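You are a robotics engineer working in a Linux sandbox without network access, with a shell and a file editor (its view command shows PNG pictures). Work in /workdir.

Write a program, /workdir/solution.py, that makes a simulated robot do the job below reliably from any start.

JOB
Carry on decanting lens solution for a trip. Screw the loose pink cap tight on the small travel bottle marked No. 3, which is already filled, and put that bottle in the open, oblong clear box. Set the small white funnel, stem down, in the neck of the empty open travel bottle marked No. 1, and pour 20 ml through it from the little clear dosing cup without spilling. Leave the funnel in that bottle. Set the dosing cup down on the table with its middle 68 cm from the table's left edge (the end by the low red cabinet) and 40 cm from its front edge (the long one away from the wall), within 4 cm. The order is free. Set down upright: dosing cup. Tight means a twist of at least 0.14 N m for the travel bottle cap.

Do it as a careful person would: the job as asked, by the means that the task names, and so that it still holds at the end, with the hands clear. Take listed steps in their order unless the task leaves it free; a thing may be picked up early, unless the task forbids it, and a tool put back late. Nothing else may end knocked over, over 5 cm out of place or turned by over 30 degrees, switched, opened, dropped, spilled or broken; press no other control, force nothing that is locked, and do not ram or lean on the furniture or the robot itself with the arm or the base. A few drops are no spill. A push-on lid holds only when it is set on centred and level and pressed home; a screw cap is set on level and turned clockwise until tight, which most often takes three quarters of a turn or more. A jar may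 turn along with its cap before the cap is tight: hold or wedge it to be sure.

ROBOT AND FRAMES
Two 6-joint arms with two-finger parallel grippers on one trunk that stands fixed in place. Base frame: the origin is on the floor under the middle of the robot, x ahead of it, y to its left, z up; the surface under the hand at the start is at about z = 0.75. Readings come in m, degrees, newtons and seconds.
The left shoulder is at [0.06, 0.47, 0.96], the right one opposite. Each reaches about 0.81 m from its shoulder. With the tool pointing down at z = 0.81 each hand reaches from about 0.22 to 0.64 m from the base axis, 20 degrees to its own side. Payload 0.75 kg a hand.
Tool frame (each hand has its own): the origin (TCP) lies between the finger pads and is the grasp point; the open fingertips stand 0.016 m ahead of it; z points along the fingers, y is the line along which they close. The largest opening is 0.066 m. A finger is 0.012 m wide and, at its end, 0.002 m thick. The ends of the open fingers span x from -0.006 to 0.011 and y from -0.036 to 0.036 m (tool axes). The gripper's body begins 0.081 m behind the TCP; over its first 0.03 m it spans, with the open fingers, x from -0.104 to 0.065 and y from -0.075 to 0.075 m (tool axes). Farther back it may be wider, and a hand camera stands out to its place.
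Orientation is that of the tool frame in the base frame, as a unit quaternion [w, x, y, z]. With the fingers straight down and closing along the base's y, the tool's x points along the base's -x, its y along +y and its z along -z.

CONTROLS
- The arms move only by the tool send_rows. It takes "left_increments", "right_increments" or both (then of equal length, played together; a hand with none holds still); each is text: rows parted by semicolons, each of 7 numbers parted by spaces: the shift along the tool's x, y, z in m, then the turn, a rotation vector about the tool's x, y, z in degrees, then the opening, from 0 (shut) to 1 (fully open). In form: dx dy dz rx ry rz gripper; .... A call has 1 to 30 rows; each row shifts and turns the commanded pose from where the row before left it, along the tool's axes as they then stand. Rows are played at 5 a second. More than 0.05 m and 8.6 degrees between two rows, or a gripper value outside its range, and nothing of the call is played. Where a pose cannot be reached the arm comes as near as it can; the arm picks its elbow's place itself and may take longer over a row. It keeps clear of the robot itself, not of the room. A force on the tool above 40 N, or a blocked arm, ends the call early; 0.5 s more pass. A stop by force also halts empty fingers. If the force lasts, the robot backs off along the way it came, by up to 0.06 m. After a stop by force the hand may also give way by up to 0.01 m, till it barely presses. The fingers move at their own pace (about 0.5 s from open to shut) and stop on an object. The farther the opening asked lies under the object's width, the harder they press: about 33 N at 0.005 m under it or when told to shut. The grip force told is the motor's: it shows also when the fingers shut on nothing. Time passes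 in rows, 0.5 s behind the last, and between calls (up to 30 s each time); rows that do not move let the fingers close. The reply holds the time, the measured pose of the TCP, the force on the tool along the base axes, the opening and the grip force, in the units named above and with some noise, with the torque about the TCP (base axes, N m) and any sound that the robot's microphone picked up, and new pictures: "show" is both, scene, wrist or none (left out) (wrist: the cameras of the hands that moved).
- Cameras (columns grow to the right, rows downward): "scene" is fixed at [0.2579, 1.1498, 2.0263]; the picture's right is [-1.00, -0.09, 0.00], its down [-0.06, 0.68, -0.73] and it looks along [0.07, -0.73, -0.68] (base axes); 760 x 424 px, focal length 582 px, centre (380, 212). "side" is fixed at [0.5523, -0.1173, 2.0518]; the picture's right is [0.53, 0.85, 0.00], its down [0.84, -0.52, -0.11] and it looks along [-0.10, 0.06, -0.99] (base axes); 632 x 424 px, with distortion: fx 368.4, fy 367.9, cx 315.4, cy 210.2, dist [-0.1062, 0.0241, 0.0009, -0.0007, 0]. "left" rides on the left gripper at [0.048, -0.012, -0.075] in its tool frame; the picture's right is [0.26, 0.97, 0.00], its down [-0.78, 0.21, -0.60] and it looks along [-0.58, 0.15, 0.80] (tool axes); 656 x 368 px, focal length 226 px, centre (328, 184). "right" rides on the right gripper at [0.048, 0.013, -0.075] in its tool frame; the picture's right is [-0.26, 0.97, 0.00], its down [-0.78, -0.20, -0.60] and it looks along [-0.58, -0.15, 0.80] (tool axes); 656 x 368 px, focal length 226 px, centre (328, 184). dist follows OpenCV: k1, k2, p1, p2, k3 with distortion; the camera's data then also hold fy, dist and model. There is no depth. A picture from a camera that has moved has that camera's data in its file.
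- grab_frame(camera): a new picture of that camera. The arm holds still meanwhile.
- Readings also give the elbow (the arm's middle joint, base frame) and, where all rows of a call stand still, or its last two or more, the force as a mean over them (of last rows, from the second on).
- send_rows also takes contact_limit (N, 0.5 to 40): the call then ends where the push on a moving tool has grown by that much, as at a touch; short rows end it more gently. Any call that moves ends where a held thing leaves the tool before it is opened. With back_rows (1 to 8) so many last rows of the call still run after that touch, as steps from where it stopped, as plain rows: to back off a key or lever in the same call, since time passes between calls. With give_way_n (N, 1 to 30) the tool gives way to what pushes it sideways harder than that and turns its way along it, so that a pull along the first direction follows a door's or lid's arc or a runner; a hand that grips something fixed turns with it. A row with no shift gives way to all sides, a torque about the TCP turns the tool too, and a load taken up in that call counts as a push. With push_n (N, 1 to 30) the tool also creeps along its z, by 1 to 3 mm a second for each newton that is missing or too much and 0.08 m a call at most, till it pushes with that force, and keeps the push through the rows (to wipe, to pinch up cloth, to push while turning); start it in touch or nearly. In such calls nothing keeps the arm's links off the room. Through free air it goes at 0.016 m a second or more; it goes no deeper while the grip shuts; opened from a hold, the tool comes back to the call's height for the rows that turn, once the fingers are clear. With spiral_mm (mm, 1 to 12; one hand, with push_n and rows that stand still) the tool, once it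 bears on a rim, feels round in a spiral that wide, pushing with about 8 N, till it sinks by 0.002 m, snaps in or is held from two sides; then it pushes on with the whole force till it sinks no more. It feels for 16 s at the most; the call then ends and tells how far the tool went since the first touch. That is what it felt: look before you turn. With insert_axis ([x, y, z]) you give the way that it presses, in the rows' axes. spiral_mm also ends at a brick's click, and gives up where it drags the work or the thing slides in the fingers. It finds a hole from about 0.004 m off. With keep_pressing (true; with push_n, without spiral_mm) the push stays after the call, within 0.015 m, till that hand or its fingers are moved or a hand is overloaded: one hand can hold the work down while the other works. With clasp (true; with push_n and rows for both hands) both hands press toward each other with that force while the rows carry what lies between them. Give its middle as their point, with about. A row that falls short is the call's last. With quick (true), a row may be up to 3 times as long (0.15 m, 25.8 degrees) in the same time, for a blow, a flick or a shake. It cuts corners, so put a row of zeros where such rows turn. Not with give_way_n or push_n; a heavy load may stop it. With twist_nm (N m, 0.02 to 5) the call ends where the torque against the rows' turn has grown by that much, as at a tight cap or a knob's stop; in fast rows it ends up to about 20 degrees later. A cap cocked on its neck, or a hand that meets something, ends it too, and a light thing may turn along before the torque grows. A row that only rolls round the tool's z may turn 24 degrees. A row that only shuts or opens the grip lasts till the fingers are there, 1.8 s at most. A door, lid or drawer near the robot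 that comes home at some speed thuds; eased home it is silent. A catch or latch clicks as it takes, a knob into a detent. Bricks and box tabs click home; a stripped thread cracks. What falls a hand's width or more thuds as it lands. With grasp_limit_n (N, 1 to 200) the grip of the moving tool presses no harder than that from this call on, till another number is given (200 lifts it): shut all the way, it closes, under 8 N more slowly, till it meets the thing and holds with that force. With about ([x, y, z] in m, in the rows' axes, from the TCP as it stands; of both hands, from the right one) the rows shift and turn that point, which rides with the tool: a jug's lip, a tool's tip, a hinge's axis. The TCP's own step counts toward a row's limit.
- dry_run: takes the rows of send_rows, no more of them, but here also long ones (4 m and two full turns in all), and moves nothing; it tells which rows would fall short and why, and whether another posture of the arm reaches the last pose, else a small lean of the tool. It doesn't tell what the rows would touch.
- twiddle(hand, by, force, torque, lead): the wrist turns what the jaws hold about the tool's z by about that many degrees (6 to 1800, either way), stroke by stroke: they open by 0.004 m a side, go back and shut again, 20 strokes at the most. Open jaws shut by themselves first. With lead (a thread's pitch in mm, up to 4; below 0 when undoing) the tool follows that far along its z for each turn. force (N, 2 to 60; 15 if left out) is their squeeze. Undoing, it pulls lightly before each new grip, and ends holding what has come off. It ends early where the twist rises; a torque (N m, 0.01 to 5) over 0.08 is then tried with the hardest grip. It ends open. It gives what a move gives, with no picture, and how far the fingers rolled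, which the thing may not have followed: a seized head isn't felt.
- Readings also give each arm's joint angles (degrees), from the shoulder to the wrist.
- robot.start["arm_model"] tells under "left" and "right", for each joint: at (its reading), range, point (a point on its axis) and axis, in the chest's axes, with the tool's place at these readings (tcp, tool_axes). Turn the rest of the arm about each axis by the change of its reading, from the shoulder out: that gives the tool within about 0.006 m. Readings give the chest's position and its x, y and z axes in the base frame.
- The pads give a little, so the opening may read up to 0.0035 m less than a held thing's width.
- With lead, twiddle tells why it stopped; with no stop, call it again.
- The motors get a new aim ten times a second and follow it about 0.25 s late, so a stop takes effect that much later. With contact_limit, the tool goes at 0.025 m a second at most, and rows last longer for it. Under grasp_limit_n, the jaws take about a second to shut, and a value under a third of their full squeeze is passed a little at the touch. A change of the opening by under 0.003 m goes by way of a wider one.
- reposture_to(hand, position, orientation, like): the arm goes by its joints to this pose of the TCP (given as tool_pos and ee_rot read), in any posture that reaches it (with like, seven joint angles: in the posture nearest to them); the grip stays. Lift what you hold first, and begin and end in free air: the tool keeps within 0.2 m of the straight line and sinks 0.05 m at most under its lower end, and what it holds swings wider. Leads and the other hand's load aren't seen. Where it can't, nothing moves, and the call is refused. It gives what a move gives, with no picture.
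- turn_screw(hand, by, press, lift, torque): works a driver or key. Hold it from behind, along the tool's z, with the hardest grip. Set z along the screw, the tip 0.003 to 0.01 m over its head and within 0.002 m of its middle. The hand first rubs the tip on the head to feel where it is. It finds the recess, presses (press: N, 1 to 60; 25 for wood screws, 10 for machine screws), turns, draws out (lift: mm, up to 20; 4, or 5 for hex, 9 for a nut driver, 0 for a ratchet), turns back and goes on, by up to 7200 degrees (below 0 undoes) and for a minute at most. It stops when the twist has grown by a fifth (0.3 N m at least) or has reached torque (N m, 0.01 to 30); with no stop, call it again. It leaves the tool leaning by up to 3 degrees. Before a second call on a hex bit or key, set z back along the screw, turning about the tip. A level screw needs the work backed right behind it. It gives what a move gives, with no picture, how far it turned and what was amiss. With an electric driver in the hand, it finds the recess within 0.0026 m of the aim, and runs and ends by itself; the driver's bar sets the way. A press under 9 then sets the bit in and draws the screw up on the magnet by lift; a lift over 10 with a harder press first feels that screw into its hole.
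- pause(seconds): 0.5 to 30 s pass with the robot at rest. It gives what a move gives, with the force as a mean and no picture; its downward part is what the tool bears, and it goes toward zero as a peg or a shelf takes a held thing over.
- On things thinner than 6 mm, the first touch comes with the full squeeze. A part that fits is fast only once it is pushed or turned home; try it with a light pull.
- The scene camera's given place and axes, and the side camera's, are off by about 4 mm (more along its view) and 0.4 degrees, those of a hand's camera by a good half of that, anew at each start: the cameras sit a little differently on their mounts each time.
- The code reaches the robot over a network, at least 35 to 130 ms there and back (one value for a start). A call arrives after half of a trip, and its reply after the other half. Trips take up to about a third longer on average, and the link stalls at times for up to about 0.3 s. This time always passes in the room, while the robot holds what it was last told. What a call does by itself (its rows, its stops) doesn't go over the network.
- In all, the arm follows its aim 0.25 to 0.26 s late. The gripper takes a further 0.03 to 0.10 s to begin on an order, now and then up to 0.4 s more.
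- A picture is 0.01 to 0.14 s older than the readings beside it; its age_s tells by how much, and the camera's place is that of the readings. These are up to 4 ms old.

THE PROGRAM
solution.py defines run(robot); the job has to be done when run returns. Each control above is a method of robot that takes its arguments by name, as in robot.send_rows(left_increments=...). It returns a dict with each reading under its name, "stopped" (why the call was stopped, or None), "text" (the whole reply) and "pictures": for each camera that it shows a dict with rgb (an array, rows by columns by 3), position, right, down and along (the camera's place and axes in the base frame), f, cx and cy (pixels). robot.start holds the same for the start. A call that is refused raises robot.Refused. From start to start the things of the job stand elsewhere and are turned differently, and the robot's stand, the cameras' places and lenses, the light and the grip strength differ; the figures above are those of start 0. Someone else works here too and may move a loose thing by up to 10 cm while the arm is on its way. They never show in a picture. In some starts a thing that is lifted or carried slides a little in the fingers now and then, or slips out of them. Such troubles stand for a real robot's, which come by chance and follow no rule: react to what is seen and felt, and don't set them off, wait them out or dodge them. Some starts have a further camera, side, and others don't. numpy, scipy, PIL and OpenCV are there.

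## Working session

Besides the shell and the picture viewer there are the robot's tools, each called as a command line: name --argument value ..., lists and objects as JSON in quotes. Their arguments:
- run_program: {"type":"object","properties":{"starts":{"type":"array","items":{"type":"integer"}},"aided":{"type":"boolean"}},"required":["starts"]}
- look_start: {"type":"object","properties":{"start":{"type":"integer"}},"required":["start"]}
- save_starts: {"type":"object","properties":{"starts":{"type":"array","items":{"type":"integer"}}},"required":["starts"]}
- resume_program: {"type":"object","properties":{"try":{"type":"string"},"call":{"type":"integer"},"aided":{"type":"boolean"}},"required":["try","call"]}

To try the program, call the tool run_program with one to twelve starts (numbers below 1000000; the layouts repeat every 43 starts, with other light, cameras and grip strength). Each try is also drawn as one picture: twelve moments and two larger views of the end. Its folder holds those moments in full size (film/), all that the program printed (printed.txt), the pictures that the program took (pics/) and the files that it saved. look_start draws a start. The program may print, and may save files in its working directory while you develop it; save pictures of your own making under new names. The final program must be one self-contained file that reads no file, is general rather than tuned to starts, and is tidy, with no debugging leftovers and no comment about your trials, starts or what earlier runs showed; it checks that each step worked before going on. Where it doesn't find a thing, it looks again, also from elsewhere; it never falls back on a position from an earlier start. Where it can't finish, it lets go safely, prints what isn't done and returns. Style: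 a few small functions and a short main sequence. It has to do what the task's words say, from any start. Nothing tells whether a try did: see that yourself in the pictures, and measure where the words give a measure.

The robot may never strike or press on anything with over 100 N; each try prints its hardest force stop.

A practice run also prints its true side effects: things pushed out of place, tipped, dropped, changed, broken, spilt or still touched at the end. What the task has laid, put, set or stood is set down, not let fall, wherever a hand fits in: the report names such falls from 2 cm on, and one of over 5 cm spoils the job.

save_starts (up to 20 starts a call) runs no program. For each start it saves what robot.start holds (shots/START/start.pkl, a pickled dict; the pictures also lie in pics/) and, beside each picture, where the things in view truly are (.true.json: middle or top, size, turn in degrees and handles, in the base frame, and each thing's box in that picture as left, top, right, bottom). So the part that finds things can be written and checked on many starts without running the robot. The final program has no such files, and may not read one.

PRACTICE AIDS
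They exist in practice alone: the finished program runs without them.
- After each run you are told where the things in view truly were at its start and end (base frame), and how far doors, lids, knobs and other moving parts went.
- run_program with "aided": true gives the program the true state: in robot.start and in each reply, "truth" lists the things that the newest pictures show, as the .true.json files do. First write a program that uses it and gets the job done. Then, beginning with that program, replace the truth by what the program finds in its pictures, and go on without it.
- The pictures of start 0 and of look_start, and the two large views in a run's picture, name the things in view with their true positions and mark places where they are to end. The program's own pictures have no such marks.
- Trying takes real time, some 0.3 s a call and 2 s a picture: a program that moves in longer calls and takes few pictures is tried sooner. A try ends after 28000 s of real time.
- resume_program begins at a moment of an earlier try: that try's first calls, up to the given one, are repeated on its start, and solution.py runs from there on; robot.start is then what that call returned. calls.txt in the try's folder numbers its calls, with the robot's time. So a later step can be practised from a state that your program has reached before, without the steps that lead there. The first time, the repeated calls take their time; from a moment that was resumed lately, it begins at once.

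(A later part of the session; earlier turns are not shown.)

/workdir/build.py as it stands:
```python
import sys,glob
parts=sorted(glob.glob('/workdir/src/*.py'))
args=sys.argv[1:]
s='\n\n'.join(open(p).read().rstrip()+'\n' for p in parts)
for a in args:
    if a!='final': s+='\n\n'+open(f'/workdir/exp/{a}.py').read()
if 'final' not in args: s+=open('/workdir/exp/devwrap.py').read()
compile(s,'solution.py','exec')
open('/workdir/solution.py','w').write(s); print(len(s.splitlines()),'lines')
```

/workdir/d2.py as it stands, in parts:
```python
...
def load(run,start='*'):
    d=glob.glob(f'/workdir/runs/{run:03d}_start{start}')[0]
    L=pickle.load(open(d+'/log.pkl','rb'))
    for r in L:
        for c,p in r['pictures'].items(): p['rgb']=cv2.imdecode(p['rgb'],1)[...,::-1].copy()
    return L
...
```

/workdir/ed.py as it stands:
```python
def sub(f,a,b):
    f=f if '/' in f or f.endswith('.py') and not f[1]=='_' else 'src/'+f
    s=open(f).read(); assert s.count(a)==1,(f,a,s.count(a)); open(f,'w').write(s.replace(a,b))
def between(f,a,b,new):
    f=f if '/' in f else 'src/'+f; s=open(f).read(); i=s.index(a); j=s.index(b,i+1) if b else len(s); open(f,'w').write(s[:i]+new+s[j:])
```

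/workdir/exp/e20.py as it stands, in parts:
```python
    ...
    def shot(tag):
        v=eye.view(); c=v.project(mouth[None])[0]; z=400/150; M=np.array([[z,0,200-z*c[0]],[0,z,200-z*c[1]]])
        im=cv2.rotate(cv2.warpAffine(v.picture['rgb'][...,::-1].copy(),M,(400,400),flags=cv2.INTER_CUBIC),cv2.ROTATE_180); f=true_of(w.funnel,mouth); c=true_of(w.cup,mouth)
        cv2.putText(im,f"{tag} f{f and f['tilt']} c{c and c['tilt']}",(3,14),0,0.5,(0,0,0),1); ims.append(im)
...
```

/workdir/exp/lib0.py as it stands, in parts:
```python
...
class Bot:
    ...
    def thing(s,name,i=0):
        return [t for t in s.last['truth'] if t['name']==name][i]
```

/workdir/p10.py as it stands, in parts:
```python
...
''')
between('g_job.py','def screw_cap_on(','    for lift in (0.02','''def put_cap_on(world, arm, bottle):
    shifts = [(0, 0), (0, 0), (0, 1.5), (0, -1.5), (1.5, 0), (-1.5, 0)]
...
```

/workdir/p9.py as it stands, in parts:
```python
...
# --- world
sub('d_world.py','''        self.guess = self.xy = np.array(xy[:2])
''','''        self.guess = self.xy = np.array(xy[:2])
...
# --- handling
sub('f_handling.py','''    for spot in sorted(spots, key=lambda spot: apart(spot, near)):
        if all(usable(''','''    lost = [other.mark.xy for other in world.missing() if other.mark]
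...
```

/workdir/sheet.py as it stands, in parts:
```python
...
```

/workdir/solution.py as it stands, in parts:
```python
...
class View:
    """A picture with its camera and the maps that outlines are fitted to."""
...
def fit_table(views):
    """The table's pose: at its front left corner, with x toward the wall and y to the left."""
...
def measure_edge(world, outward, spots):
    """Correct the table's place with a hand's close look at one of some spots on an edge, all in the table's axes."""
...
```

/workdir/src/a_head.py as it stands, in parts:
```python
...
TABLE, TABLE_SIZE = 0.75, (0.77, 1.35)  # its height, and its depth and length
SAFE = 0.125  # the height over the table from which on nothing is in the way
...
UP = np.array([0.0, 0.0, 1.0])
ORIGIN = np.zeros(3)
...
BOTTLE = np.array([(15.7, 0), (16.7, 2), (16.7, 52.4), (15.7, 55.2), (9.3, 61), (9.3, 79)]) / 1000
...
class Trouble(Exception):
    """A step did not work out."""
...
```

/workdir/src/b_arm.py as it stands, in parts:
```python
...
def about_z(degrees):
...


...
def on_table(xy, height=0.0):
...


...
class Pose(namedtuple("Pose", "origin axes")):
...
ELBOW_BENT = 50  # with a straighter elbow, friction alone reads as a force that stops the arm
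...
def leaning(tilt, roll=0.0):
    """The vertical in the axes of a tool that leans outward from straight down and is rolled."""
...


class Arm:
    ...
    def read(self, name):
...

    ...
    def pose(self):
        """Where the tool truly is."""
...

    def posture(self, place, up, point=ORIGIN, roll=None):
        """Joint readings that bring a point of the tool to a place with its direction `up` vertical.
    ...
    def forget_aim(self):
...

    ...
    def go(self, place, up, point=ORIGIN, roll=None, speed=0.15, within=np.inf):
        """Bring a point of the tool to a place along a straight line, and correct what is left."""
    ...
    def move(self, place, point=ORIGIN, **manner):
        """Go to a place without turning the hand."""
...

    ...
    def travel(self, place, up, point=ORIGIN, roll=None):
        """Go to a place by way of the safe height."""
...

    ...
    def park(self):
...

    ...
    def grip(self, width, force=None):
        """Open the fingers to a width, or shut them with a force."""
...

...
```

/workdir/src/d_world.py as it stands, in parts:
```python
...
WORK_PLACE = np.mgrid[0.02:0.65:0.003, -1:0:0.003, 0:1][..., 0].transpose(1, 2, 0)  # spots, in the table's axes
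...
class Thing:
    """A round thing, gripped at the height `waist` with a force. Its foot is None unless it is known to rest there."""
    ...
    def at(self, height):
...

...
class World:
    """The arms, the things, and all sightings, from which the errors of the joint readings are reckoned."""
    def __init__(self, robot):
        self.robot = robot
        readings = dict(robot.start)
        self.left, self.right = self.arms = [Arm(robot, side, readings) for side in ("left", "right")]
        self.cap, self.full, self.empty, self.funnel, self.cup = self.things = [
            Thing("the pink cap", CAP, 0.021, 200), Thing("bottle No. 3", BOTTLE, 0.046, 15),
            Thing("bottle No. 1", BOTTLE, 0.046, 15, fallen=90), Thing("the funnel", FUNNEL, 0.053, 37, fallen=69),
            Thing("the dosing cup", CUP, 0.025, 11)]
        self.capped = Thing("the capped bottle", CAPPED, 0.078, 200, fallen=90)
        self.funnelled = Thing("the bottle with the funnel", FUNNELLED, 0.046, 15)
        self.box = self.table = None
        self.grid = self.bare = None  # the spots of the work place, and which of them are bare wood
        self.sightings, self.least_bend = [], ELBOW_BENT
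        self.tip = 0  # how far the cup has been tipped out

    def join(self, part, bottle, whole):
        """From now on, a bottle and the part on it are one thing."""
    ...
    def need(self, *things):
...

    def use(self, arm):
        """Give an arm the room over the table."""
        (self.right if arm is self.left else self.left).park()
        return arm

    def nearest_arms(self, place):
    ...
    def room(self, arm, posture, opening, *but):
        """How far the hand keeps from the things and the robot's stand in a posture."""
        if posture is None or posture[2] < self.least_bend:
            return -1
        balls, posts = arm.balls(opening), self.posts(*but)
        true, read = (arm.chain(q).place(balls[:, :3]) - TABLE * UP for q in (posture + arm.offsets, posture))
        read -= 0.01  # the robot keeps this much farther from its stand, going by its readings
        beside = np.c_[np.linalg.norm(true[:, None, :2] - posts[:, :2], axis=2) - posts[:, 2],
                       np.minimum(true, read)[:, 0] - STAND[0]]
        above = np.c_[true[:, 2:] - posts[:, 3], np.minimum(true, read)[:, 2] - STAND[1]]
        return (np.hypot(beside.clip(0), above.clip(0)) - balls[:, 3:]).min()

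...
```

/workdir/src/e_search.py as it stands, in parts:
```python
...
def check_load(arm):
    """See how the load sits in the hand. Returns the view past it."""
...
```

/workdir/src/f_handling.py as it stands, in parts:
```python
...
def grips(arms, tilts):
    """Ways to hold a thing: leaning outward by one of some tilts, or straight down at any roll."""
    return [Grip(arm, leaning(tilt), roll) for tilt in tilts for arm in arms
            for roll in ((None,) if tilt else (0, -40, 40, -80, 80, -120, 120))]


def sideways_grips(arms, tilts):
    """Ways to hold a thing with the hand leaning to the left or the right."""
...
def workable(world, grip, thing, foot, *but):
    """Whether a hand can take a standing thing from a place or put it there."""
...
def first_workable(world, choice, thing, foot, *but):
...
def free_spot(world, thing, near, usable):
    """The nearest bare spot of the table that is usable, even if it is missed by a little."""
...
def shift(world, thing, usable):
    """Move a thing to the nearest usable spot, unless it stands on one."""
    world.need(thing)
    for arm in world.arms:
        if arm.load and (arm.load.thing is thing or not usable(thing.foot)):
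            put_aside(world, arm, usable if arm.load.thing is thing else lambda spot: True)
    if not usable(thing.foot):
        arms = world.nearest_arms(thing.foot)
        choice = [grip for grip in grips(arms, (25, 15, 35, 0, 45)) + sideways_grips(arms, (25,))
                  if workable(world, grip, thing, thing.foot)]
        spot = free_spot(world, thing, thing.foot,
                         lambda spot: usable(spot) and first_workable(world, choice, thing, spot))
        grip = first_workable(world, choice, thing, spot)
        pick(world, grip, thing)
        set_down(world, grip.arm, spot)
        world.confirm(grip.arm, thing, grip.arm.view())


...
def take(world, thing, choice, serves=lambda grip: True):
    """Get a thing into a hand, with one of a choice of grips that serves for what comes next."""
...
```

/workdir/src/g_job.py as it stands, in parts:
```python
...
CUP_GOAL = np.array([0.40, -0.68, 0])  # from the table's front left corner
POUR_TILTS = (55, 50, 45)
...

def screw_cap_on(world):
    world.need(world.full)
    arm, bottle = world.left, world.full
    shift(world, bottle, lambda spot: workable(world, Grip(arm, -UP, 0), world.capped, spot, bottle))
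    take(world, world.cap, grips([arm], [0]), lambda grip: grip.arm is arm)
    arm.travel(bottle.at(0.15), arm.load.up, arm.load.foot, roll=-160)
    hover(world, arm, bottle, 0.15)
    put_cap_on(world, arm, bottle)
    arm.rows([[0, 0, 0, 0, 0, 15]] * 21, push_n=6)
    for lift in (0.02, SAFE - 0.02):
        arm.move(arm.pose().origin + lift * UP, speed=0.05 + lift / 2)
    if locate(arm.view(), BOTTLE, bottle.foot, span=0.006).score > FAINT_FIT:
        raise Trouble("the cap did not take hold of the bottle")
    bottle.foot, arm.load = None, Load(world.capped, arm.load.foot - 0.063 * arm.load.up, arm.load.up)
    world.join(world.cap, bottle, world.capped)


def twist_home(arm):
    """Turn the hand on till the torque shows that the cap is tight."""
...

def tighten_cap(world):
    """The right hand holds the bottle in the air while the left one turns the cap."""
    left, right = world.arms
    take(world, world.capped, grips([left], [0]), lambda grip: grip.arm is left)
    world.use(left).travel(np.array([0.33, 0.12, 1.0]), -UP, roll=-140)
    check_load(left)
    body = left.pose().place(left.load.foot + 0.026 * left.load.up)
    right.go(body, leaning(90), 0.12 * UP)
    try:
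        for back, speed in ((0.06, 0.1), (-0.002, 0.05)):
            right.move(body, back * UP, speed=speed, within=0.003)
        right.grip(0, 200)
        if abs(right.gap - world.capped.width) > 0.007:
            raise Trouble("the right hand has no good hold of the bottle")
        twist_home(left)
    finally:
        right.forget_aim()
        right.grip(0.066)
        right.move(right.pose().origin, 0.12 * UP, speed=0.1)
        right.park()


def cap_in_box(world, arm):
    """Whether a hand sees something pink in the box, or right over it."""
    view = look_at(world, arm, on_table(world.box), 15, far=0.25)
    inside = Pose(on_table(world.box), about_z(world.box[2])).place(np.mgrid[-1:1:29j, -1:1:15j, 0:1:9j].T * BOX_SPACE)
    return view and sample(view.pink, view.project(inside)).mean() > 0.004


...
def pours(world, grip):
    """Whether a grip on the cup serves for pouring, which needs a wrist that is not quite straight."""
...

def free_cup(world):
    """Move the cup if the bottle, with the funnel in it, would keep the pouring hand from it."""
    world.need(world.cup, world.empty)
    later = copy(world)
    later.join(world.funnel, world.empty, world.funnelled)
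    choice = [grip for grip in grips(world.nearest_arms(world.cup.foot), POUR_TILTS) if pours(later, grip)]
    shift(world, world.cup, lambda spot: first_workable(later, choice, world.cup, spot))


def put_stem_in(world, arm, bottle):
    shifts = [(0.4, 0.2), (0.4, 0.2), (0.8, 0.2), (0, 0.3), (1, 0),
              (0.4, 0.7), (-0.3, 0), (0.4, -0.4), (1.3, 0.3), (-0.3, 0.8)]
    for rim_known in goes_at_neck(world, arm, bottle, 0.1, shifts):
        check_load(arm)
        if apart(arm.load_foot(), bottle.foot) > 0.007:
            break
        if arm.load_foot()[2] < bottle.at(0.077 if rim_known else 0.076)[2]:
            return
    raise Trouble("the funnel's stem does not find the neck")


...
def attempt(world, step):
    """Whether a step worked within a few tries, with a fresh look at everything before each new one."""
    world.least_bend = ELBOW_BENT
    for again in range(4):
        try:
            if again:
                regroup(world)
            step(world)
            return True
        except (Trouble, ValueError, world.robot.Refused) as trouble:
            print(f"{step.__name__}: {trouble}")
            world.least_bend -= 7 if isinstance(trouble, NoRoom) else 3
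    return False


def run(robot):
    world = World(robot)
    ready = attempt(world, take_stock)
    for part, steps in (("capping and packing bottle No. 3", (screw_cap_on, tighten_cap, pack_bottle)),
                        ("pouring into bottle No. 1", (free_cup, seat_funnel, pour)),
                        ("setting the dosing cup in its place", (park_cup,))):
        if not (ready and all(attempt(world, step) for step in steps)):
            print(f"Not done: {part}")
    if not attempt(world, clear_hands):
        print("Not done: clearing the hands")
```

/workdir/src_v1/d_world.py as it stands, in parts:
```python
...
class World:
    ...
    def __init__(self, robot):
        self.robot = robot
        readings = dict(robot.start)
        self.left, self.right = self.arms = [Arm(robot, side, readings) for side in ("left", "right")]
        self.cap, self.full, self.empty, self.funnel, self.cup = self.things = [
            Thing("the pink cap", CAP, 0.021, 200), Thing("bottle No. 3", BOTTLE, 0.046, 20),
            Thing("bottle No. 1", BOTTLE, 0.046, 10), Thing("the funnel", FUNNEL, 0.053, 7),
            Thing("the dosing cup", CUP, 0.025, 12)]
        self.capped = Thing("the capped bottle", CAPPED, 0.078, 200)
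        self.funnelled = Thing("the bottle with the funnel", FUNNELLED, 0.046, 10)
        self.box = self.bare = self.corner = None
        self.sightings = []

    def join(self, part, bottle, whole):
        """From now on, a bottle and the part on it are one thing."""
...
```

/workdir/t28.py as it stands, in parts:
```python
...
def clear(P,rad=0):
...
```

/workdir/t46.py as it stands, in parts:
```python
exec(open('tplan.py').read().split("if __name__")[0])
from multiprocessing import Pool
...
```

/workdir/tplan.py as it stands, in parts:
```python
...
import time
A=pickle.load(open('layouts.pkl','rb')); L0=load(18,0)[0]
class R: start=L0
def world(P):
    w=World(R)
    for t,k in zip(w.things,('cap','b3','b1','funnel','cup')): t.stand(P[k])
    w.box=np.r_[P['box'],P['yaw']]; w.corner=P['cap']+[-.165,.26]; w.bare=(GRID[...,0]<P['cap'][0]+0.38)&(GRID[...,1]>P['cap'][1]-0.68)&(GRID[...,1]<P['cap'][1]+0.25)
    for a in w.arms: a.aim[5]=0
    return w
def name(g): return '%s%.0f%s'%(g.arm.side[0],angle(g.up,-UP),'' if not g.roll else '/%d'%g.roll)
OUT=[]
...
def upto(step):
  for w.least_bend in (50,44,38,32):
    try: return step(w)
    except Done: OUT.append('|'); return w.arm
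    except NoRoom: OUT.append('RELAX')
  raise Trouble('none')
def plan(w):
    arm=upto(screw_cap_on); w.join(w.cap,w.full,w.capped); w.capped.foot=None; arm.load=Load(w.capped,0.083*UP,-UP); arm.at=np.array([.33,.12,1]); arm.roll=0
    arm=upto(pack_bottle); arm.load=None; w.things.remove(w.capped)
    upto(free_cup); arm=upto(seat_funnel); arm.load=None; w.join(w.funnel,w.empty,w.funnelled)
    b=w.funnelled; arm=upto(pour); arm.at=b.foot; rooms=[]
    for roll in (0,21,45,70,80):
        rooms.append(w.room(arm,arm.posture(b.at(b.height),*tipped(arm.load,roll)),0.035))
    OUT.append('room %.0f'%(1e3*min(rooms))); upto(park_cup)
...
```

```bash
cd /workdir; python3 - <<'E'
s=open('tplan.py').read()
a=s.index("    w.box=np.r_"); b=s.index("    for a in w.arms: a.aim[5]=0")
s=s[:a]+"""    R_=about_z(P.get('tyaw',0)); w.box=np.r_[P['box'][:2],P['yaw']]; w.table=Pose(on_table(P['cap'])+R_@[-.165,.26,0],R_); w.grid=w.table.place(WORK_PLACE); w.bare=(WORK_PLACE[...,0]<0.545)&(WORK_PLACE[...,1]>-0.94)
"""+s[b:]
open('tplan.py','w').write(s)
E
cat > t80.py <<'E'
exec(open('tplan.py').read().split("if __name__")[0])
print(WORK_PLACE.shape, WORK_PLACE[1,2], list(A)[-3:], A[list(A)[0]])
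def lay(s):
    st,T=shot(s); P={}
    for t in T:
        print(t['name'],np.round(t.get('centre',t.get('top')),3),t.get('yaw'))
lay(39)
P36=dict(cap=np.array([0.403,-0.134]),b3=np.array([0.483,-0.391]),box=np.array([0.481,-0.581]),yaw=57,funnel=np.array([0.311,-0.177]),b1=np.array([0.204,-0.285]),cup=np.array([0.221,-0.478]),tyaw=-45)
OUT.clear(); w=world(P36)
try: plan(w)
except Trouble as e: OUT.append('TROUBLE '+str(e))
print(' '.join(OUT))
w=World(R)
for turn in range(3):
  for arm,side in zip(w.arms,(1,-1)):
    for x,y in ((0.36, 0.52), (0.45, 0.3), (0.33, 0.1), (0.55, 0.07)):
        place=on_table((x - 0.03 * turn, side * (y - 0.05 * turn))); tilt=25-5*turn
        leans = [*range(tilt, 56, 10), *range(tilt - 10, 14, -10), 0]
        ok=[l for l in leans if w.room(arm,arm.posture(place,leaning(l),np.array([0,0,0.3]),None if l else 0),0.066)>0]
        print(turn,arm.side,x,y,ok)
E
python3 t80.py
```

```text
(210, 334, 3) [ 0.023 -0.994  0.   ] [30, 31, 32] {'cap': array([0.33, 0.19]), 'b3': array([0.542, 0.259]), 'b1': array([ 0.365, -0.044]), 'funnel': array([0.454, 0.057]), 'cup': array([ 0.443, -0.332]), 'box': array([ 0.586, -0.027]), 'goal': array([ 0.565, -0.23 ]), 'yaw': 80.0}
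travel bottle [0.594 0.372 0.79 ] 38.0
travel box [0.708 0.173 0.78 ] 109.0
small funnel [0.301 0.252 0.778] 7.0
travel bottle [0.562 0.026 0.79 ] -50.0
dosing cup [ 0.497 -0.22   0.771] 28.0
table [0.665 0.13  0.75 ] -90.0
travel bottle cap [0.38  0.34  0.761] -90.0
RELAX RELAX RELAX RELAX TROUBLE none
0 left 0.36 0.52 [25, 35, 15, 0]
0 left 0.45 0.3 [25, 35, 45, 15, 0]
0 left 0.33 0.1 [25, 35, 45, 15, 0]
0 left 0.55 0.07 [25, 35, 45, 55]
0 right 0.36 0.52 [25, 35, 15, 0]
0 right 0.45 0.3 [25, 35, 45, 15, 0]
0 right 0.33 0.1 [25, 35, 45, 15, 0]
0 right 0.55 0.07 [25, 35, 45, 55]
1 left 0.36 0.52 [20, 30, 40, 0]
1 left 0.45 0.3 [20, 30, 40, 0]
1 left 0.33 0.1 [20, 30, 40, 50, 0]
1 left 0.55 0.07 [20, 30, 40, 50]
1 right 0.36 0.52 [20, 30, 40, 0]
1 right 0.45 0.3 [20, 30, 40, 0]
1 right 0.33 0.1 [20, 30, 40, 50, 0]
1 right 0.55 0.07 [20, 30, 40, 50]
2 left 0.36 0.52 [15, 25, 35, 0]
2 left 0.45 0.3 [15, 25, 35, 45, 0]
2 left 0.33 0.1 [15, 25, 35, 45]
2 left 0.55 0.07 [25, 35, 45, 55]
2 right 0.36 0.52 [15, 25, 35, 0]
2 right 0.45 0.3 [15, 25, 35, 45, 0]
2 right 0.33 0.1 [15, 25, 35, 45]
2 right 0.55 0.07 [25, 35, 45, 55]
```

```bash
cd /workdir; python3 - <<'E'
import pickle,numpy as np
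A=pickle.load(open('layouts.pkl','rb'))
print([ (s,round(float(P['cap'][1]),2),round(float(P['b3'][1]),2)) for s,P in A.items()])
from ed import *
sub('d_world.py','''    def use(self, arm):
        """Give an arm the room over the table."""
        (self.right if arm is self.left else self.left).park()
''','''    def other(self, arm):
        return self.right if arm is self.left else self.left

    def use(self, arm):
        """Give an arm the room over the table."""
        self.other(arm).park()
''')
sub('g_job.py','''def screw_cap_on(world):
    world.need(world.full)
    arm, bottle = world.left, world.full
''','''def screw_cap_on(world):
    world.need(world.cap, world.full)
    arm, bottle = world.nearest_arms((world.cap.mark.xy + world.full.mark.xy) / 2)[0], world.full
''')
between('g_job.py','def tighten_cap','def cap_in_box','''def tighten_cap(world):
    """One hand holds the bottle in the air while the other one turns the cap."""
    turner = take(world, world.capped, grips(world.nearest_arms(world.capped.mark.xy), [0]))
    holder = world.other(turner)
    world.use(turner).travel(np.array([0.33, np.copysign(0.12, turner.shoulder[1]), 1.0]), -UP, roll=-140)
    check_load(turner)
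    body = turner.pose().place(turner.load.foot + 0.026 * turner.load.up)
    holder.go(body, leaning(90), 0.12 * UP)
    try:
        for back, speed in ((0.06, 0.1), (-0.002, 0.05)):
            holder.move(body, back * UP, speed=speed, within=0.003)
        holder.grip(0, 200)
        if abs(holder.gap - world.capped.width) > 0.007:
            raise Trouble("the other hand has no good hold of the bottle")
        twist_home(turner)
    finally:
        holder.forget_aim()
        holder.grip(0.066)
        holder.move(holder.pose().origin, 0.12 * UP, speed=0.1)
        holder.park()


''')
E
python3 t80.py | head -12 | tail -4
```

```text
[(0, 0.19, 0.26), (1, 0.14, 0.05), (2, 0.19, 0.24), (3, 0.14, 0.05), (4, 0.19, 0.04), (5, 0.14, 0.04), (6, 0.19, 0.04), (7, 0.24, 0.1), (8, 0.19, 0.2), (9, 0.24, 0.21), (10, 0.24, 0.15), (11, 0.14, 0.12), (12, 0.19, 0.18), (13, 0.09, -0.03), (14, 0.24, 0.2), (15, 0.24, 0.32), (16, 0.09, 0.15), (17, 0.24, 0.2), (18, 0.24, 0.16), (19, 0.14, 0.22), (20, 0.24, 0.15), (21, 0.19, 0.25), (22, 0.19, 0.13), (23, 0.24, 0.22), (25, 0.24, 0.19), (26, 0.19, 0.27), (27, 0.14, 0.14), (28, 0.24, 0.29), (29, 0.19, 0.25), (30, 0.14, 0.01), (31, 0.09, -0.07), (32, 0.19, 0.19)]
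cap:r0 | | RELAX RELAX RELAX RELAX TROUBLE none
0 left 0.36 0.52 [25, 35, 15, 0]
0 left 0.45 0.3 [25, 35, 45, 15, 0]
0 left 0.33 0.1 [25, 35, 45, 15, 0]
```

```bash
cd /workdir; python3 - <<'E'
from ed import *
sub('g_job.py','world.nearest_arms((world.cap.mark.xy + world.full.mark.xy) / 2)[0]','world.nearest_arms(world.cap.mark.xy)[0]')
between('g_job.py','def free_cup','def put_stem_in','''def make_room(world):
    """Move the bottle if no hand could pour into it, and the cup if the pouring hand could not get at it."""
    def pouring_grips(spot, least_bend):
        later.funnelled.foot, later.least_bend = spot, least_bend
        return [grip for grip in grips(world.nearest_arms(world.cup.foot), POUR_TILTS) if pours(later, grip)]

    world.need(world.cup, world.empty)
    later = copy(world)
    later.join(world.funnel, world.empty, world.funnelled)
    shift(world, world.empty, lambda spot: pouring_grips(spot, 0))
    choice = pouring_grips(world.empty.foot, world.least_bend)
    shift(world, world.cup, lambda spot: first_workable(later, choice, world.cup, spot))


''')
sub('g_job.py','(free_cup, seat_funnel, pour)','(make_room, seat_funnel, pour)')
sub('tplan.py','upto(free_cup)','upto(make_room)')
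E
time python3 t80.py | head -12 | tail -4 | head -1; time python3 tplan.py
```

```text
cap:r0 | | RELAX RELAX RELAX RELAX TROUBLE none
0 cap:l0 | ->24 bot:l50 | fun:l25 | cup:r55 | room 7 | 0s
1 3:l25 ->5 cap:l0 | ->9 bot:r45 | fun:r25 | cup:r50 | room 6 | 0s
2 cap:l0 | ->18 bot:l45 | fun:l25 ->2 fun:r32 | cup:r55 | room 7 | 1s
3 3:l25 ->5 cap:l0 | ->6 bot:r55 | fun:l25/80 | cup:r45 | room 6 | 1s
4 3:l25 ->4 cap:l0 | ->8 bot:l35 | fun:l25 | cup:r45 | room 6 | 0s
5 cap:l0 | ->8 bot:l45 | cup:r0 ->9 fun:r25 | cup:l55 | room 7 ->10 cup:r0 | 1s
6 3:l25 ->4 cap:l0 | ->9 bot:l25 | fun:r25 | cup:r55 | room 7 | 0s
7 3:l25 ->2 cap:l0 | ->11 bot:l45 | fun:r25 | cup:r55 | room 7 | 0s
8 cap:l0 | ->18 bot:l50 | fun:l0 ->2 fun:l25 | cup:r55 | room 7 | 0s
9 cap:l0 | ->15 bot:l25 | fun:l25 | cup:r50 | room 6 | 0s
10 3:l25 ->7 cap:l0 | ->18 bot:l50 | fun:l25 ->3 fun:r32 | cup:r55 | room 7 | 1s
11 3:l25 ->3 cap:l0/-40 | ->14 bot:l35 | cup:r35 ->2 fun:l15 ->2 fun:r25 | cup:r55 | room 7 | 1s
12 cap:l0 | ->14 bot:l45 | fun:l0/-40 ->3 fun:r25 | cup:r55 | room 7 | 1s
13 3:r25 ->12 cap:l0 | ->8 bot:r50 | fun:r25/-45 | cup:r50 | room 6 | 0s
14 cap:l0 | ->16 bot:l45 | fun:l0/-40 ->2 fun:l25 | cup:r50 | room 6 | 0s
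15 cap:l0 | ->25 bot:l35 | fun:l25 | cup:r55 | room 7 | 0s
16 cap:l0 | ->11 bot:r55 | fun:r0/80 ->4 fun:r18 | cup:r55 | room 7 | 1s
17 cap:l0 | ->17 bot:l25 | fun:l25 | cup:r50 | room 6 | 0s
18 3:l25 ->3 cap:l0 | ->17 bot:l35 | fun:r18 | cup:r55 | room 7 | 0s
19 cap:l0/-40 | ->9 bot:r55 | fun:r25 | cup:r55 | room 7 | 1s
20 3:l25 ->4 cap:l0 | ->16 bot:l35 | fun:l25 | cup:r50 | room 6 | 0s
21 cap:l0 | ->13 bot:r55 | fun:r25 | cup:r55 | room 7 | 1s
22 cap:l0 | ->13 bot:l45 | fun:l25 | cup:r55 | room 7 | 0s
23 cap:l0 | ->14 bot:l25 | RELAX RELAX cup:r0/40 ->6 fun:r25 | cup:r55 | room 7 | 15s
25 cap:l0 | ->18 bot:l35 | fun:l18 | cup:r55 | room 7 | 0s
26 cap:l0 | ->19 bot:l25 | fun:r25 | cup:r50 | room 6 | 0s
27 cap:l0 | ->11 bot:r55 | fun:r25 | cup:r50 | room 6 | 0s
28 3:l25 ->8 cap:l0 | ->31 bot:l45 | fun:l25 | cup:r55 | room 7 | 0s
29 cap:l0/-40 | ->6 bot:r50 | fun:l25 | cup:r55 | room 7 | 1s
30 3:l25 ->6 cap:l0 | ->8 bot:r45 | fun:l0/-40 ->2 fun:r25/-45 | cup:r55 | room 7 | 1s
31 3:r25 ->13 cap:l0 | ->9 bot:r45 | fun:r25 | cup:r50 | room 6 | 1s
32 cap:l0 | ->12 bot:l25 | fun:l0/120 ->5 fun:l25 | cup:r55 | room 7 | 1s
real	1m37.292s
user	1m36.120s
sys	0m0.140s

real	0m33.728s
user	0m33.466s
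sys	0m0.187s
```

```bash
cd /workdir; cat > t81.py <<'E'
exec(open('tplan.py').read().split("if __name__")[0])
P36=dict(cap=np.array([0.403,-0.134]),b3=np.array([0.483,-0.391]),box=np.array([0.481,-0.581]),yaw=57,funnel=np.array([0.311,-0.177]),b1=np.array([0.204,-0.285]),cup=np.array([0.221,-0.478]),tyaw=-45)
w=world(P36); w.things.remove(w.cap); w.things.remove(w.full)
for t in (w.empty,w.cup,w.funnel):
    print(t.name,[name(g) for g in grips(w.arms,(25,15,35,0,45,55))+sideways_grips(w.arms,(25,)) if workable(w,g,t,t.foot)])
    print('  rooms',[(name(g),round(1e3*w.room(g.arm,g.arm.posture(t.at(t.waist),g.up,ORIGIN,g.roll),t.opening,t))) for g in grips([w.right],(25,0))+sideways_grips([w.right],(25,12))])
later=copy(w); later.join(w.funnel,w.empty,w.funnelled); later.least_bend=0
for x in (0.2,0.25,0.3,0.35,0.4):
    later.funnelled.foot=on_table((x,-0.285)); print(x,[name(g) for g in grips(w.arms,POUR_TILTS) if pours(later,g)])
goal=w.table.place(CUP_GOAL); print(goal,[name(g) for g in grips(w.arms,(35,25,45,15,0,50,55)) if workable(w,g,w.cup,goal)])
E
python3 t81.py
```

```text
bottle No. 1 []
  rooms [('r25', -21), ('r0', -19), ('r0/-40', -19), ('r0/40', -10), ('r0/-80', -19), ('r0/80', -19), ('r0/-120', -6), ('r0/120', -19), ('r25/-45', -1000), ('r12/-45', -20), ('r25/45', -1000), ('r12/45', -20), ('r25/-80', -1000), ('r12/-80', -20), ('r25/80', -1000), ('r12/80', -16), ('r25/-115', -1000), ('r12/-115', -19), ('r25/115', -1000), ('r12/115', -20)]
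the dosing cup []
  rooms [('r25', -1000), ('r0', -8), ('r0/-40', -15), ('r0/40', -18), ('r0/-80', -24), ('r0/80', -24), ('r0/-120', -24), ('r0/120', -24), ('r25/-45', -1000), ('r12/-45', -1000), ('r25/45', -1000), ('r12/45', -1000), ('r25/-80', -1000), ('r12/-80', -1000), ('r25/80', -1000), ('r12/80', -1000), ('r25/-115', -1000), ('r12/-115', -1000), ('r25/115', -1000), ('r12/115', -1000)]
the funnel ['r25', 'r15', 'r35', 'r0', 'r0/-40', 'r0/40', 'r0/-80', 'r0/80', 'r0/-120', 'r0/120', 'l45', 'r45', 'l55', 'r25/-45', 'r25/45', 'r25/-80', 'r25/80']
  rooms [('r25', 41), ('r0', 71), ('r0/-40', 60), ('r0/40', 69), ('r0/-80', 67), ('r0/80', 76), ('r0/-120', 49), ('r0/120', 63), ('r25/-45', 43), ('r12/-45', 59), ('r25/45', 41), ('r12/45', 51), ('r25/-80', 52), ('r12/-80', 67), ('r25/80', 36), ('r12/80', 56), ('r25/-115', -1000), ('r12/-115', 80), ('r25/115', -1000), ('r12/115', 57)]
0.2 []
0.25 []
0.3 []
0.35 []
0.4 []
[ 0.2722 -0.5972  0.75  ] ['r15', 'r0', 'r0/-40', 'r0/40', 'r0/-80', 'r0/80', 'r0/-120', 'r0/120']
```

```bash
cd /workdir; python3 - <<'E'
from ed import *
sub('d_world.py','Thing("bottle No. 1", BOTTLE, 0.046, 15, fallen=90)','Thing("bottle No. 1", BOTTLE, 0.07, 15, fallen=90)')
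sub('f_handling.py','(0, -40, 40, -80, 80, -120, 120))]','(0, -40, 40, -80, 80, -120, 120, -160, 160))]')
E
python3 t81.py | grep -v rooms; time python3 t80.py | head -12 | tail -4 | head -1
```

```text
bottle No. 1 []
the dosing cup []
the funnel ['r25', 'r15', 'r35', 'r0', 'r0/-40', 'r0/40', 'r0/-80', 'r0/80', 'r0/-120', 'r0/120', 'r0/-160', 'r0/160', 'l45', 'r45', 'l55', 'r25/-45', 'r25/45', 'r25/-80', 'r25/80']
0.2 []
0.25 []
0.3 []
0.35 []
0.4 []
[ 0.2722 -0.5972  0.75  ] ['r15', 'r0', 'r0/-40', 'r0/40', 'r0/-80', 'r0/80', 'r0/-120', 'r0/120', 'r0/-160', 'r0/160']
cap:r0 | | RELAX RELAX RELAX RELAX TROUBLE none
real	1m31.433s
user	1m31.124s
sys	0m0.080s
```

```bash
cd /workdir; cat > t82.py <<'E'
exec(open('tplan.py').read().split("if __name__")[0])
P36=dict(cap=np.array([0.403,-0.134]),b3=np.array([0.483,-0.391]),box=np.array([0.481,-0.581]),yaw=57,funnel=np.array([0.311,-0.177]),b1=np.array([0.204,-0.285]),cup=np.array([0.221,-0.478]),tyaw=-45)
w=world(P36); w.things.remove(w.cap); w.things.remove(w.full)
for t in (w.empty,w.cup):
  for g in grips([w.right],(0,15)):
    place=t.at(t.waist); above = on_table(place, SAFE + 0.025 + min(place[2] - TABLE, 0.06))
    st=[(above,0)]+[(place,b) for b in (0,0.035,0.07)]
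    Q=[g.arm.posture(p,g.up,b*UP,g.roll) for p,b in st]
    print(t.name,name(g),[round(1e3*w.room(g.arm,q,t.opening,t)) for q in Q],None if Q[1] is None else Q[1].round())
E
python3 t82.py
```

```text
bottle No. 1 r0 [99, -14, -6, 29] [ 52.  -1. 144.  -0.  37.   0.]
bottle No. 1 r0/-40 [99, -14, -6, 29] [ 52.  -1. 144.   0.  37. -40.]
bottle No. 1 r0/40 [99, -4, 2, 30] [ 52.  -1. 144.  -0.  37.  40.]
bottle No. 1 r0/-80 [99, -14, -6, 29] [ 52.  -1. 144.   0.  37. -80.]
bottle No. 1 r0/80 [99, -13, -5, 29] [ 52.  -1. 144.  -0.  37.  80.]
bottle No. 1 r0/-120 [100, 1, 10, 33] [  52.   -1.  144.    0.   37. -120.]
bottle No. 1 r0/120 [99, -14, -6, 29] [ 52.  -1. 144.  -0.  37. 120.]
bottle No. 1 r0/-160 [99, -12, -2, 29] [  52.   -1.  144.    0.   37. -160.]
bottle No. 1 r0/160 [99, -14, -6, 29] [ 52.  -1. 144.  -0.  37. 160.]
bottle No. 1 r15 [99, -14, -8, 26] [ 52.  -7. 155.   0.  18.  -0.]
the dosing cup r0 [71, -8, 15, 21] [ -3.   1. 160.   0.  19.   0.]
the dosing cup r0/-40 [65, -15, -7, 3] [ -3.   1. 160.   0.  19. -40.]
the dosing cup r0/40 [65, -18, -10, 1] [ -3.   1. 160.  -0.  19.  40.]
the dosing cup r0/-80 [64, -24, -16, -5] [ -3.   1. 160.   0.  19. -80.]
the dosing cup r0/80 [64, -24, -16, -6] [ -3.   1. 160.  -0.  19.  80.]
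the dosing cup r0/-120 [64, -24, -16, -3] [  -3.    1.  160.    0.   19. -120.]
the dosing cup r0/120 [65, -24, -14, -1] [ -3.   1. 160.  -0.  19. 120.]
the dosing cup r0/-160 [68, -5, 4, 14] [  -3.    1.  160.    0.   19. -160.]
the dosing cup r0/160 [70, -1, 8, 17] [ -3.   1. 160.  -0.  19. 160.]
the dosing cup r15 [71, -1000, -1000, -1000] None
```

```bash
cd /workdir; python3 - <<'E'
from ed import *
sub('d_world.py','''        self.sightings, self.least_bend = [], ELBOW_BENT
''','''        self.sightings = []
        self.leeway = 0  # grows with the tries of a step, and uses up the margins for the elbow and the robot's stand
''')
sub('d_world.py','posture[2] < self.least_bend:','posture[2] < ELBOW_BENT - 7 * self.leeway:')
sub('d_world.py','''        read -= 0.01  # the robot keeps this much farther from its stand, going by its readings''','''        read -= 0.01 if self.leeway < 2 else 0  # the robot keeps clear of its stand, going by its readings''')
sub('g_job.py','''    def pouring_grips(spot, least_bend):
        later.funnelled.foot, later.least_bend = spot, least_bend
''','''    def pouring_grips(spot, leeway):
        later.funnelled.foot, later.leeway = spot, leeway
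''')
sub('g_job.py','pouring_grips(spot, 0))','pouring_grips(spot, 3))')
sub('g_job.py','pouring_grips(world.empty.foot, world.least_bend)','pouring_grips(world.empty.foot, world.leeway)')
sub('g_job.py','    world.least_bend = ELBOW_BENT\n','    world.leeway = 0\n')
sub('g_job.py','world.least_bend -= 7 if isinstance(trouble, NoRoom) else 3','world.leeway += 1 if isinstance(trouble, NoRoom) else 0.45')
sub('tplan.py','for w.least_bend in (50,44,38,32)','for w.leeway in (0,1,2,3)')
sub('f_handling.py','''    if not usable(thing.foot):
        arms = world.nearest_arms(thing.foot)
        choice = [grip for grip in grips(arms, (25, 15, 35, 0, 45)) + sideways_grips(arms, (25,))
                  if workable(world, grip, thing, thing.foot)]
        spot = free_spot(world, thing, thing.foot,
                         lambda spot: usable(spot) and first_workable(world, choice, thing, spot))
''','''    if not usable(thing.foot):
        arms = world.nearest_arms(thing.foot)
        choice = [grip for grip in grips(arms, (25, 15, 35, 0, 45)) + sideways_grips(arms, (25,))
                  if workable(world, grip, thing, thing.foot)]
        spot = free_spot(world, thing, thing.foot,
                         lambda spot: choice and usable(spot) and first_workable(world, choice, thing, spot))
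''')
E
grep -n least_bend src/* exp/devwrap.py exp/common.py exp/hooks.py | cut -c1-120; sed -i 's/^lay(39)//' t80.py; time python3 t80.py | head -2 | tail -1
```

```text
cap:r0 | | RELAX RELAX 1:r0/40 ->4 cup:r0/-160 ->36 fun:r25/80 | RELAX cup:l55 | room 7 ->21 cup:r15 |
real	0m2.158s
user	0m2.192s
sys	0m0.111s
```

```bash
cd /workdir; sed -n 1,90p exp/devwrap.py | cut -c1-260; cat exp/hooks.py | cut -c1-200 | head -40; cat summ.sh
```

```text
# ================= development only
import pickle, traceback, time
np.set_printoptions(precision=4, suppress=True, linewidth=170)
LOG=[]; STATE={'truth':{}, 'n':0}
class Logged:
    def __init__(s, robot):
        s._r=robot; s.start=robot.start; s.Refused=robot.Refused; s._keep('start',{},robot.start)
    def _keep(s,name,args,rep):
        d={k:v for k,v in rep.items() if k!='pictures'}; d['call']=name; d['args']=args
        d['pictures']={c:{k:(v if k!='rgb' else cv2.imencode('.png',v[...,::-1])[1]) for k,v in p.items()} for c,p in (rep.get('pictures') or {}).items()}
        w=STATE.get('world')
        if w: d['arms']={a.side:dict(offsets=a.offsets.tolist(),camera=[a.camera.origin.tolist(),a.camera.axes.tolist()],aim=a.aim.tolist(),opening=a.opening) for a in w.arms}
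        LOG.append(d)
        if 't' in rep: STATE['t']=rep['t']
        if rep.get('truth'): STATE['list']=rep['truth']
    def __getattr__(s,name):
        def f(**a):
            if STATE.get('world') and STATE.get('step')!='take_stock': LOG[-1]['world']=snapshot(STATE['world'])
            rep=getattr(s._r,name)(**a); s._keep(name,a,rep); return rep
        return f
def say(*a): print(f"[{len(LOG)-1} t{STATE.get('t',0):.0f}]",*a)
def mm(v): return np.round(np.asarray(v)*1e3,1)
def truth(name,i=0,lst=None):
    L=[t for t in (lst or STATE['list']) if t['name']==name]
    return L[i] if len(L)>i else None
def status(arm,tag=''):
    p=arm.pose()
    say(tag,arm.side[0],'tcp',mm(p.origin),'lag',np.round(arm.aim-arm.joints(),1),'q',np.round(arm.joints(),0),'F',arm.read('wrist_force'),'M',arm.read('moment'),'gap',arm.read('finger_gap'),arm.read('finger_force'),arm.readings['stopped'] or '')
_locate=locate
def keep_fit(view,shape,fit):
    px=outline(view,shape,fit.foot,fit.axis)[1]; c=px.mean(0); r=int(max(40,0.75*np.ptp(px,axis=0).max())); z=300/(2*r)
    M=np.array([[z,0,150-z*c[0]],[0,z,150-z*c[1]]])
    im=cv2.warpAffine(view.picture['rgb'][...,::-1].copy(),M,(300,300),flags=cv2.INTER_CUBIC)
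    for p in px: cv2.circle(im,tuple(np.round(M@[*p,1]).astype(int).tolist()),1,(0,255,0),-1)
    cv2.putText(im,f"c{len(LOG)-1} s{fit.score:.2f}",(3,14),0,0.5,(255,255,255),1)
    STATE.setdefault('fits',[]).append(im)
def locate(view,shape,foot,*a,**k):
    fit=_locate(view,shape,foot,*a,**k)
    STATE.setdefault('scores',[]).append(round(float(fit.score),2))
    if STATE.get('step')!='take_stock': keep_fit(view,shape,fit)
    return fit
def snapshot(w):
    marks={}
    def mk(m): return None if m is None else marks.setdefault(id(m),(len(marks),m.guess.tolist(),m.xy.tolist()))[0]
    names=('cap','full','empty','funnel','cup','capped','funnelled'); nm={id(getattr(w,n)):n for n in names}
    return dict(things=[nm[id(t)] for t in w.things],feet={n:(None if getattr(w,n).foot is None else getattr(w,n).foot.tolist(),mk(getattr(w,n).mark)) for n in names},
      box=None if w.box is None else w.box.tolist(),corner=None if w.corner is None else w.corner.tolist(),bare=None if w.bare is None else cv2.imencode('.png',w.bare.astype(np.uint8))[1].tobytes(),
      sightings=[(s.arm.side,s.joints.tolist(),mk(s.mark),s.seen[0].tolist(),float(s.seen[1])) for s in w.sightings],marks=sorted(marks.values()),
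      arms={a.side:dict(offsets=a.offsets.tolist(),camera=[a.camera.origin.tolist(),a.camera.axes.tolist()],aim=a.aim.tolist(),opening=a.opening,gap=a.gap,up=a.up.tolist(),roll=None if a.roll is None else float(a.roll),synced=a.synced,
         load=a.load and (nm[id(a.load.thing)],a.load.foot.tolist(),a.load.up.tolist())) for a in w.arms},cams=list(w.robot.start['pictures']))
def revive(robot,S):
    dummy=dict(position=[0,0,0],right=[1,0,0],down=[0,1,0],along=[0,0,1])
    robot.start=dict(robot.start,pictures={c:dummy for c in S['cams']}); w=World(robot); marks=[]
    for _,g,xy in S['marks']: marks.append(Mark(g)); marks[-1].xy=np.array(xy)
    for n,(f,m) in S['feet'].items(): t=getattr(w,n); t.foot=f and np.array(f); t.mark=None if m is None else marks[m]
    w.things=[getattr(w,n) for n in S['things']]; w.box=S['box'] and np.array(S['box']); w.corner=S['corner'] and np.array(S['corner'])
    w.bare=S['bare'] and cv2.imdecode(np.frombuffer(S['bare'],np.uint8),0)>0
    w.sightings=[Sighting(getattr(w,a),np.array(q),marks[m],(np.array(p),h)) for a,q,m,p,h in S['sightings']]
    for a in w.arms:
        d=S['arms'][a.side]; a.offsets,a.aim,a.up=(np.array(d[k]) for k in ('offsets','aim','up')); a.camera=Pose(*map(np.array,d['camera']))
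        a.gap=d.get('gap'); a.opening,a.roll,a.synced=d['opening'],d['roll'],d['synced']; a.load=d['load'] and Load(getattr(w,d['load'][0]),*map(np.array,d['load'][1:]))
        a.forget_aim()
    return w
def dump():
    pickle.dump(LOG,open('log.pkl','wb'))
    F=STATE.get('fits',[])
    for k in range(0,len(F),24):
        f=F[k:k+24]; f=f+[np.zeros_like(f[0])]*(-len(f)%6)
        cv2.imwrite(f'fits{k//24}.jpg',cv2.resize(np.vstack([np.hstack(f[i:i+6]) for i in range(0,len(f),6)]),None,fx=.8,fy=.8,interpolation=cv2.INTER_AREA))
_init=World.__init__
def _winit(s,robot):
    _init(s,robot); STATE['world']=s
World.__init__=_winit
def restore(robot,arms):
    pics=robot.start.setdefault('pictures',{}) or {}
    dummy=dict(position=[0,0,0],right=[1,0,0],down=[0,1,0],along=[0,0,1])
    robot.start=dict(robot.start,pictures={'left':dummy,'right':dummy,**pics})
    w=World(robot)
    for a in w.arms:
        d=arms.get(a.side,{})
        for k,v in d.items(): setattr(a,k,Pose(np.array(v[0]),np.array(v[1])) if k=='camera' else v if k=='opening' else np.array(v))
    return w
_run=run
def run(robot):
    try: _run(Logged(robot))
    except Trouble: pass
    except Exception: print(traceback.format_exc()[-900:])
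    finally: dump()
KEY={'the pink cap':'cap','bottle No. 3':'b3','bottle No. 1':'b1','the funnel':'funnel','the dosing cup':'cup','the capped bottle':'b3','the bottle with the funnel':'b1'}
NOTES=[]
def note(*a): NOTES.append(f"[{len(LOG)-1} t{STATE.get('t',0):.0f}] "+' '.join(str(x) for x in a)); open('dev.txt','w').write('\n'.join(NOTES)+'\n')
def true_named(name,near):
    L=[t for t in STATE.get('list',[]) if t['name']==name and 'centre' in t]
    return min(L,key=lambda t:apart(t['centre'],near)) if L else None
def true_of(thing,near): return true_named(NAMES[KEY[thing.name]][0],near)
def im(v): return np.round(mm(v)).astype(int)
_sees=World.sees
def sees(s,arm,thing,view,**k):
    old=thing.foot; STATE['scores']=[]; ok=_sees(s,arm,thing,view,**k); t=true_of(thing,thing.foot)
    if STATE.get('step')!='take_stock': note('  sees',arm.side[0],KEY[thing.name],ok,STATE['scores'],'moved',mm(thing.foot-old),'err',t and (im(thing.foot-t['centre'])[:2],t['tilt']))
    return ok
World.sees=sees
_sees_box=sees_box
def sees_box(w,arm,place):
    ok=_sees_box(w,arm,place); t=true_named('travel box',place)
    note('  box',arm.side[0],'loaded' if arm.load else '',STATE.pop('boxscore',None),ok,ok and t and (im(w.box[:2]-t['centre'][:2]),round((w.box[2]-t['yaw'])%180))); return ok
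_sort_out=sort_out
def sort_out(w):
    note('  votes',np.array(w.full.mark.filled,int),np.array(w.empty.mark.filled,int)); _sort_out(w)
_cap_in_box=cap_in_box
def cap_in_box(w,arm):
    ok=_cap_in_box(w,arm); v=STATE['view']
    inside=Pose(on_table(w.box),about_z(w.box[2])).place(np.mgrid[-1:1:29j,-1:1:15j,0:1:9j].T*BOX_SPACE)
    note('  pink',ok,round(float(sample(v.pink,v.project(inside)).mean()),3)); return ok
_read_dose=read_dose
def read_dose(w,arm):
    d=_read_dose(w,arm); note('  dose %.1f'%d); return d
_tip_cup=tip_cup
def tip_cup(arm,mouth,most):
    note('tip_cup %.0f'%most); _tip_cup(arm,mouth,most)
def capturn(arm):
    L=[[t for t in STATE.get('list',[]) if t['name']==n and 'centre' in t and apart(t['centre'],arm.pose().origin)<0.03] for n in ('travel bottle cap','travel bottle')]
    return 'rel %.0f'%((L[0][0]['yaw']-L[1][0]['yaw'])%360) if all(L) else ''
_check_load=check_load
def check_load(arm):
    old=arm.load; STATE['scores']=[]; n=len(STATE.get('fits',[]))
    try: return _check_load(arm)
    finally:
for d in runs/$1_start*; do f=$d/dev.txt; echo "${d#runs/} doses: $(grep ' dose ' $f | awk '{printf $NF" "}') tips: $(grep 'tip_cup' $f | awk '{printf $NF" "}') pink: $(grep ' pink ' $f | awk '{printf $NF" "}') goes cap/funnel: $(sed '/tighten_cap/,$d' $f | grep -c ' home ')/$(sed -n '/seat_funnel/,$p' $f | grep -c ' home ') twist: $(grep 'torque' $f | grep -o 'q5 [-0-9]*' | tr '\n' ' ') $(grep TROUBLE $f | cut -c1-70 | tr '\n' ';')"; done
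```

```bash
cd /workdir; python3 build.py final; awk 'length>120{print FILENAME": "FNR": "length}' src/*.py; python3 -m pyflakes solution.py 2>&1 | head; python3 - <<'E'
import ast,builtins
src=open('solution.py').read(); t=ast.parse(src)
ns={}; exec(src,ns)
defined=set(ns)|set(dir(builtins))
for f in ast.walk(t):
    if isinstance(f,(ast.FunctionDef,ast.Lambda)):
        for n in ast.walk(f):
            if isinstance(n,ast.arg): defined.add(n.arg)
            if isinstance(n,ast.Name) and isinstance(n.ctx,ast.Store): defined.add(n.id)
            if isinstance(n,ast.FunctionDef): defined.add(n.name)
            if isinstance(n,ast.ExceptHandler) and n.name: defined.add(n.name)
print({n.id for n in ast.walk(t) if isinstance(n,ast.Name) and isinstance(n.ctx,ast.Load)}-defined)
used={n.id for n in ast.walk(t) if isinstance(n,ast.Name) and isinstance(n.ctx,ast.Load)}
print('unused',[k for k in ns if k not in used and not k.startswith('__')])
E
cat > t83.py <<'E'
from d2 import *
import d2
# dry test of measure_edge with the hand pictures of the start
for s in (39,36,5):
    st,T=shot(s)
    class R: start=st
    w=World(R); views=[View(st['pictures'][c]) for c in ('scene','side') if c in st['pictures']]
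    w.table=fit_table(views); o=w.table.origin.copy(); seen=[]
    def look_at(world,arm,place,tilt=35,roll=0,far=0):
        leans=[*range(tilt,56,10),*range(tilt-10,14,-10),0]
        ok=[l for l in leans if world.room(arm,arm.posture(place,leaning(l),np.array([0,0,far]),None if l else 0),0.066)>0]
        seen.append((arm.side,np.round(place[:2],2).tolist(),ok)); return views[-1] if ok else None
    d2.look_at=look_at
    measure_edge(w, [-1, 0, 0], [(0, -y, 0) for y in (0.68, 1.1, 1.2, 0.3, 0.15)])
    measure_edge(w, [0, 1, 0], [(x, 0, 0) for x in (0.33, 0.15)])
    print(s,o,w.table.origin,seen)
E
python3 t83.py
```

```text
1542 lines
python3.13: No module named pyflakes
set()
unused ['run']
39 [0.215 0.605 0.75 ] [0.215 0.601 0.75 ] [('left', [0.54, 0.61], [15, 25, 35, 45])]
36 [0.4738 0.1697 0.75  ] [0.4738 0.164  0.75  ] [('right', [0.26, -0.04], [15, 25, 35, 45, 0]), ('right', [0.26, -0.04], [25, 35, 45, 15]), ('left', [0.37, 0.06], [15, 25, 35, 45]), ('right', [0.71, -0.07], [35, 45, 55])]
5 [0.1284 0.3939 0.75  ] [0.1245 0.3979 0.75  ] [('right', [0.12, -0.71], [15, 25, 35, 0]), ('left', [0.45, 0.39], [15, 25, 35, 45, 0])]
```

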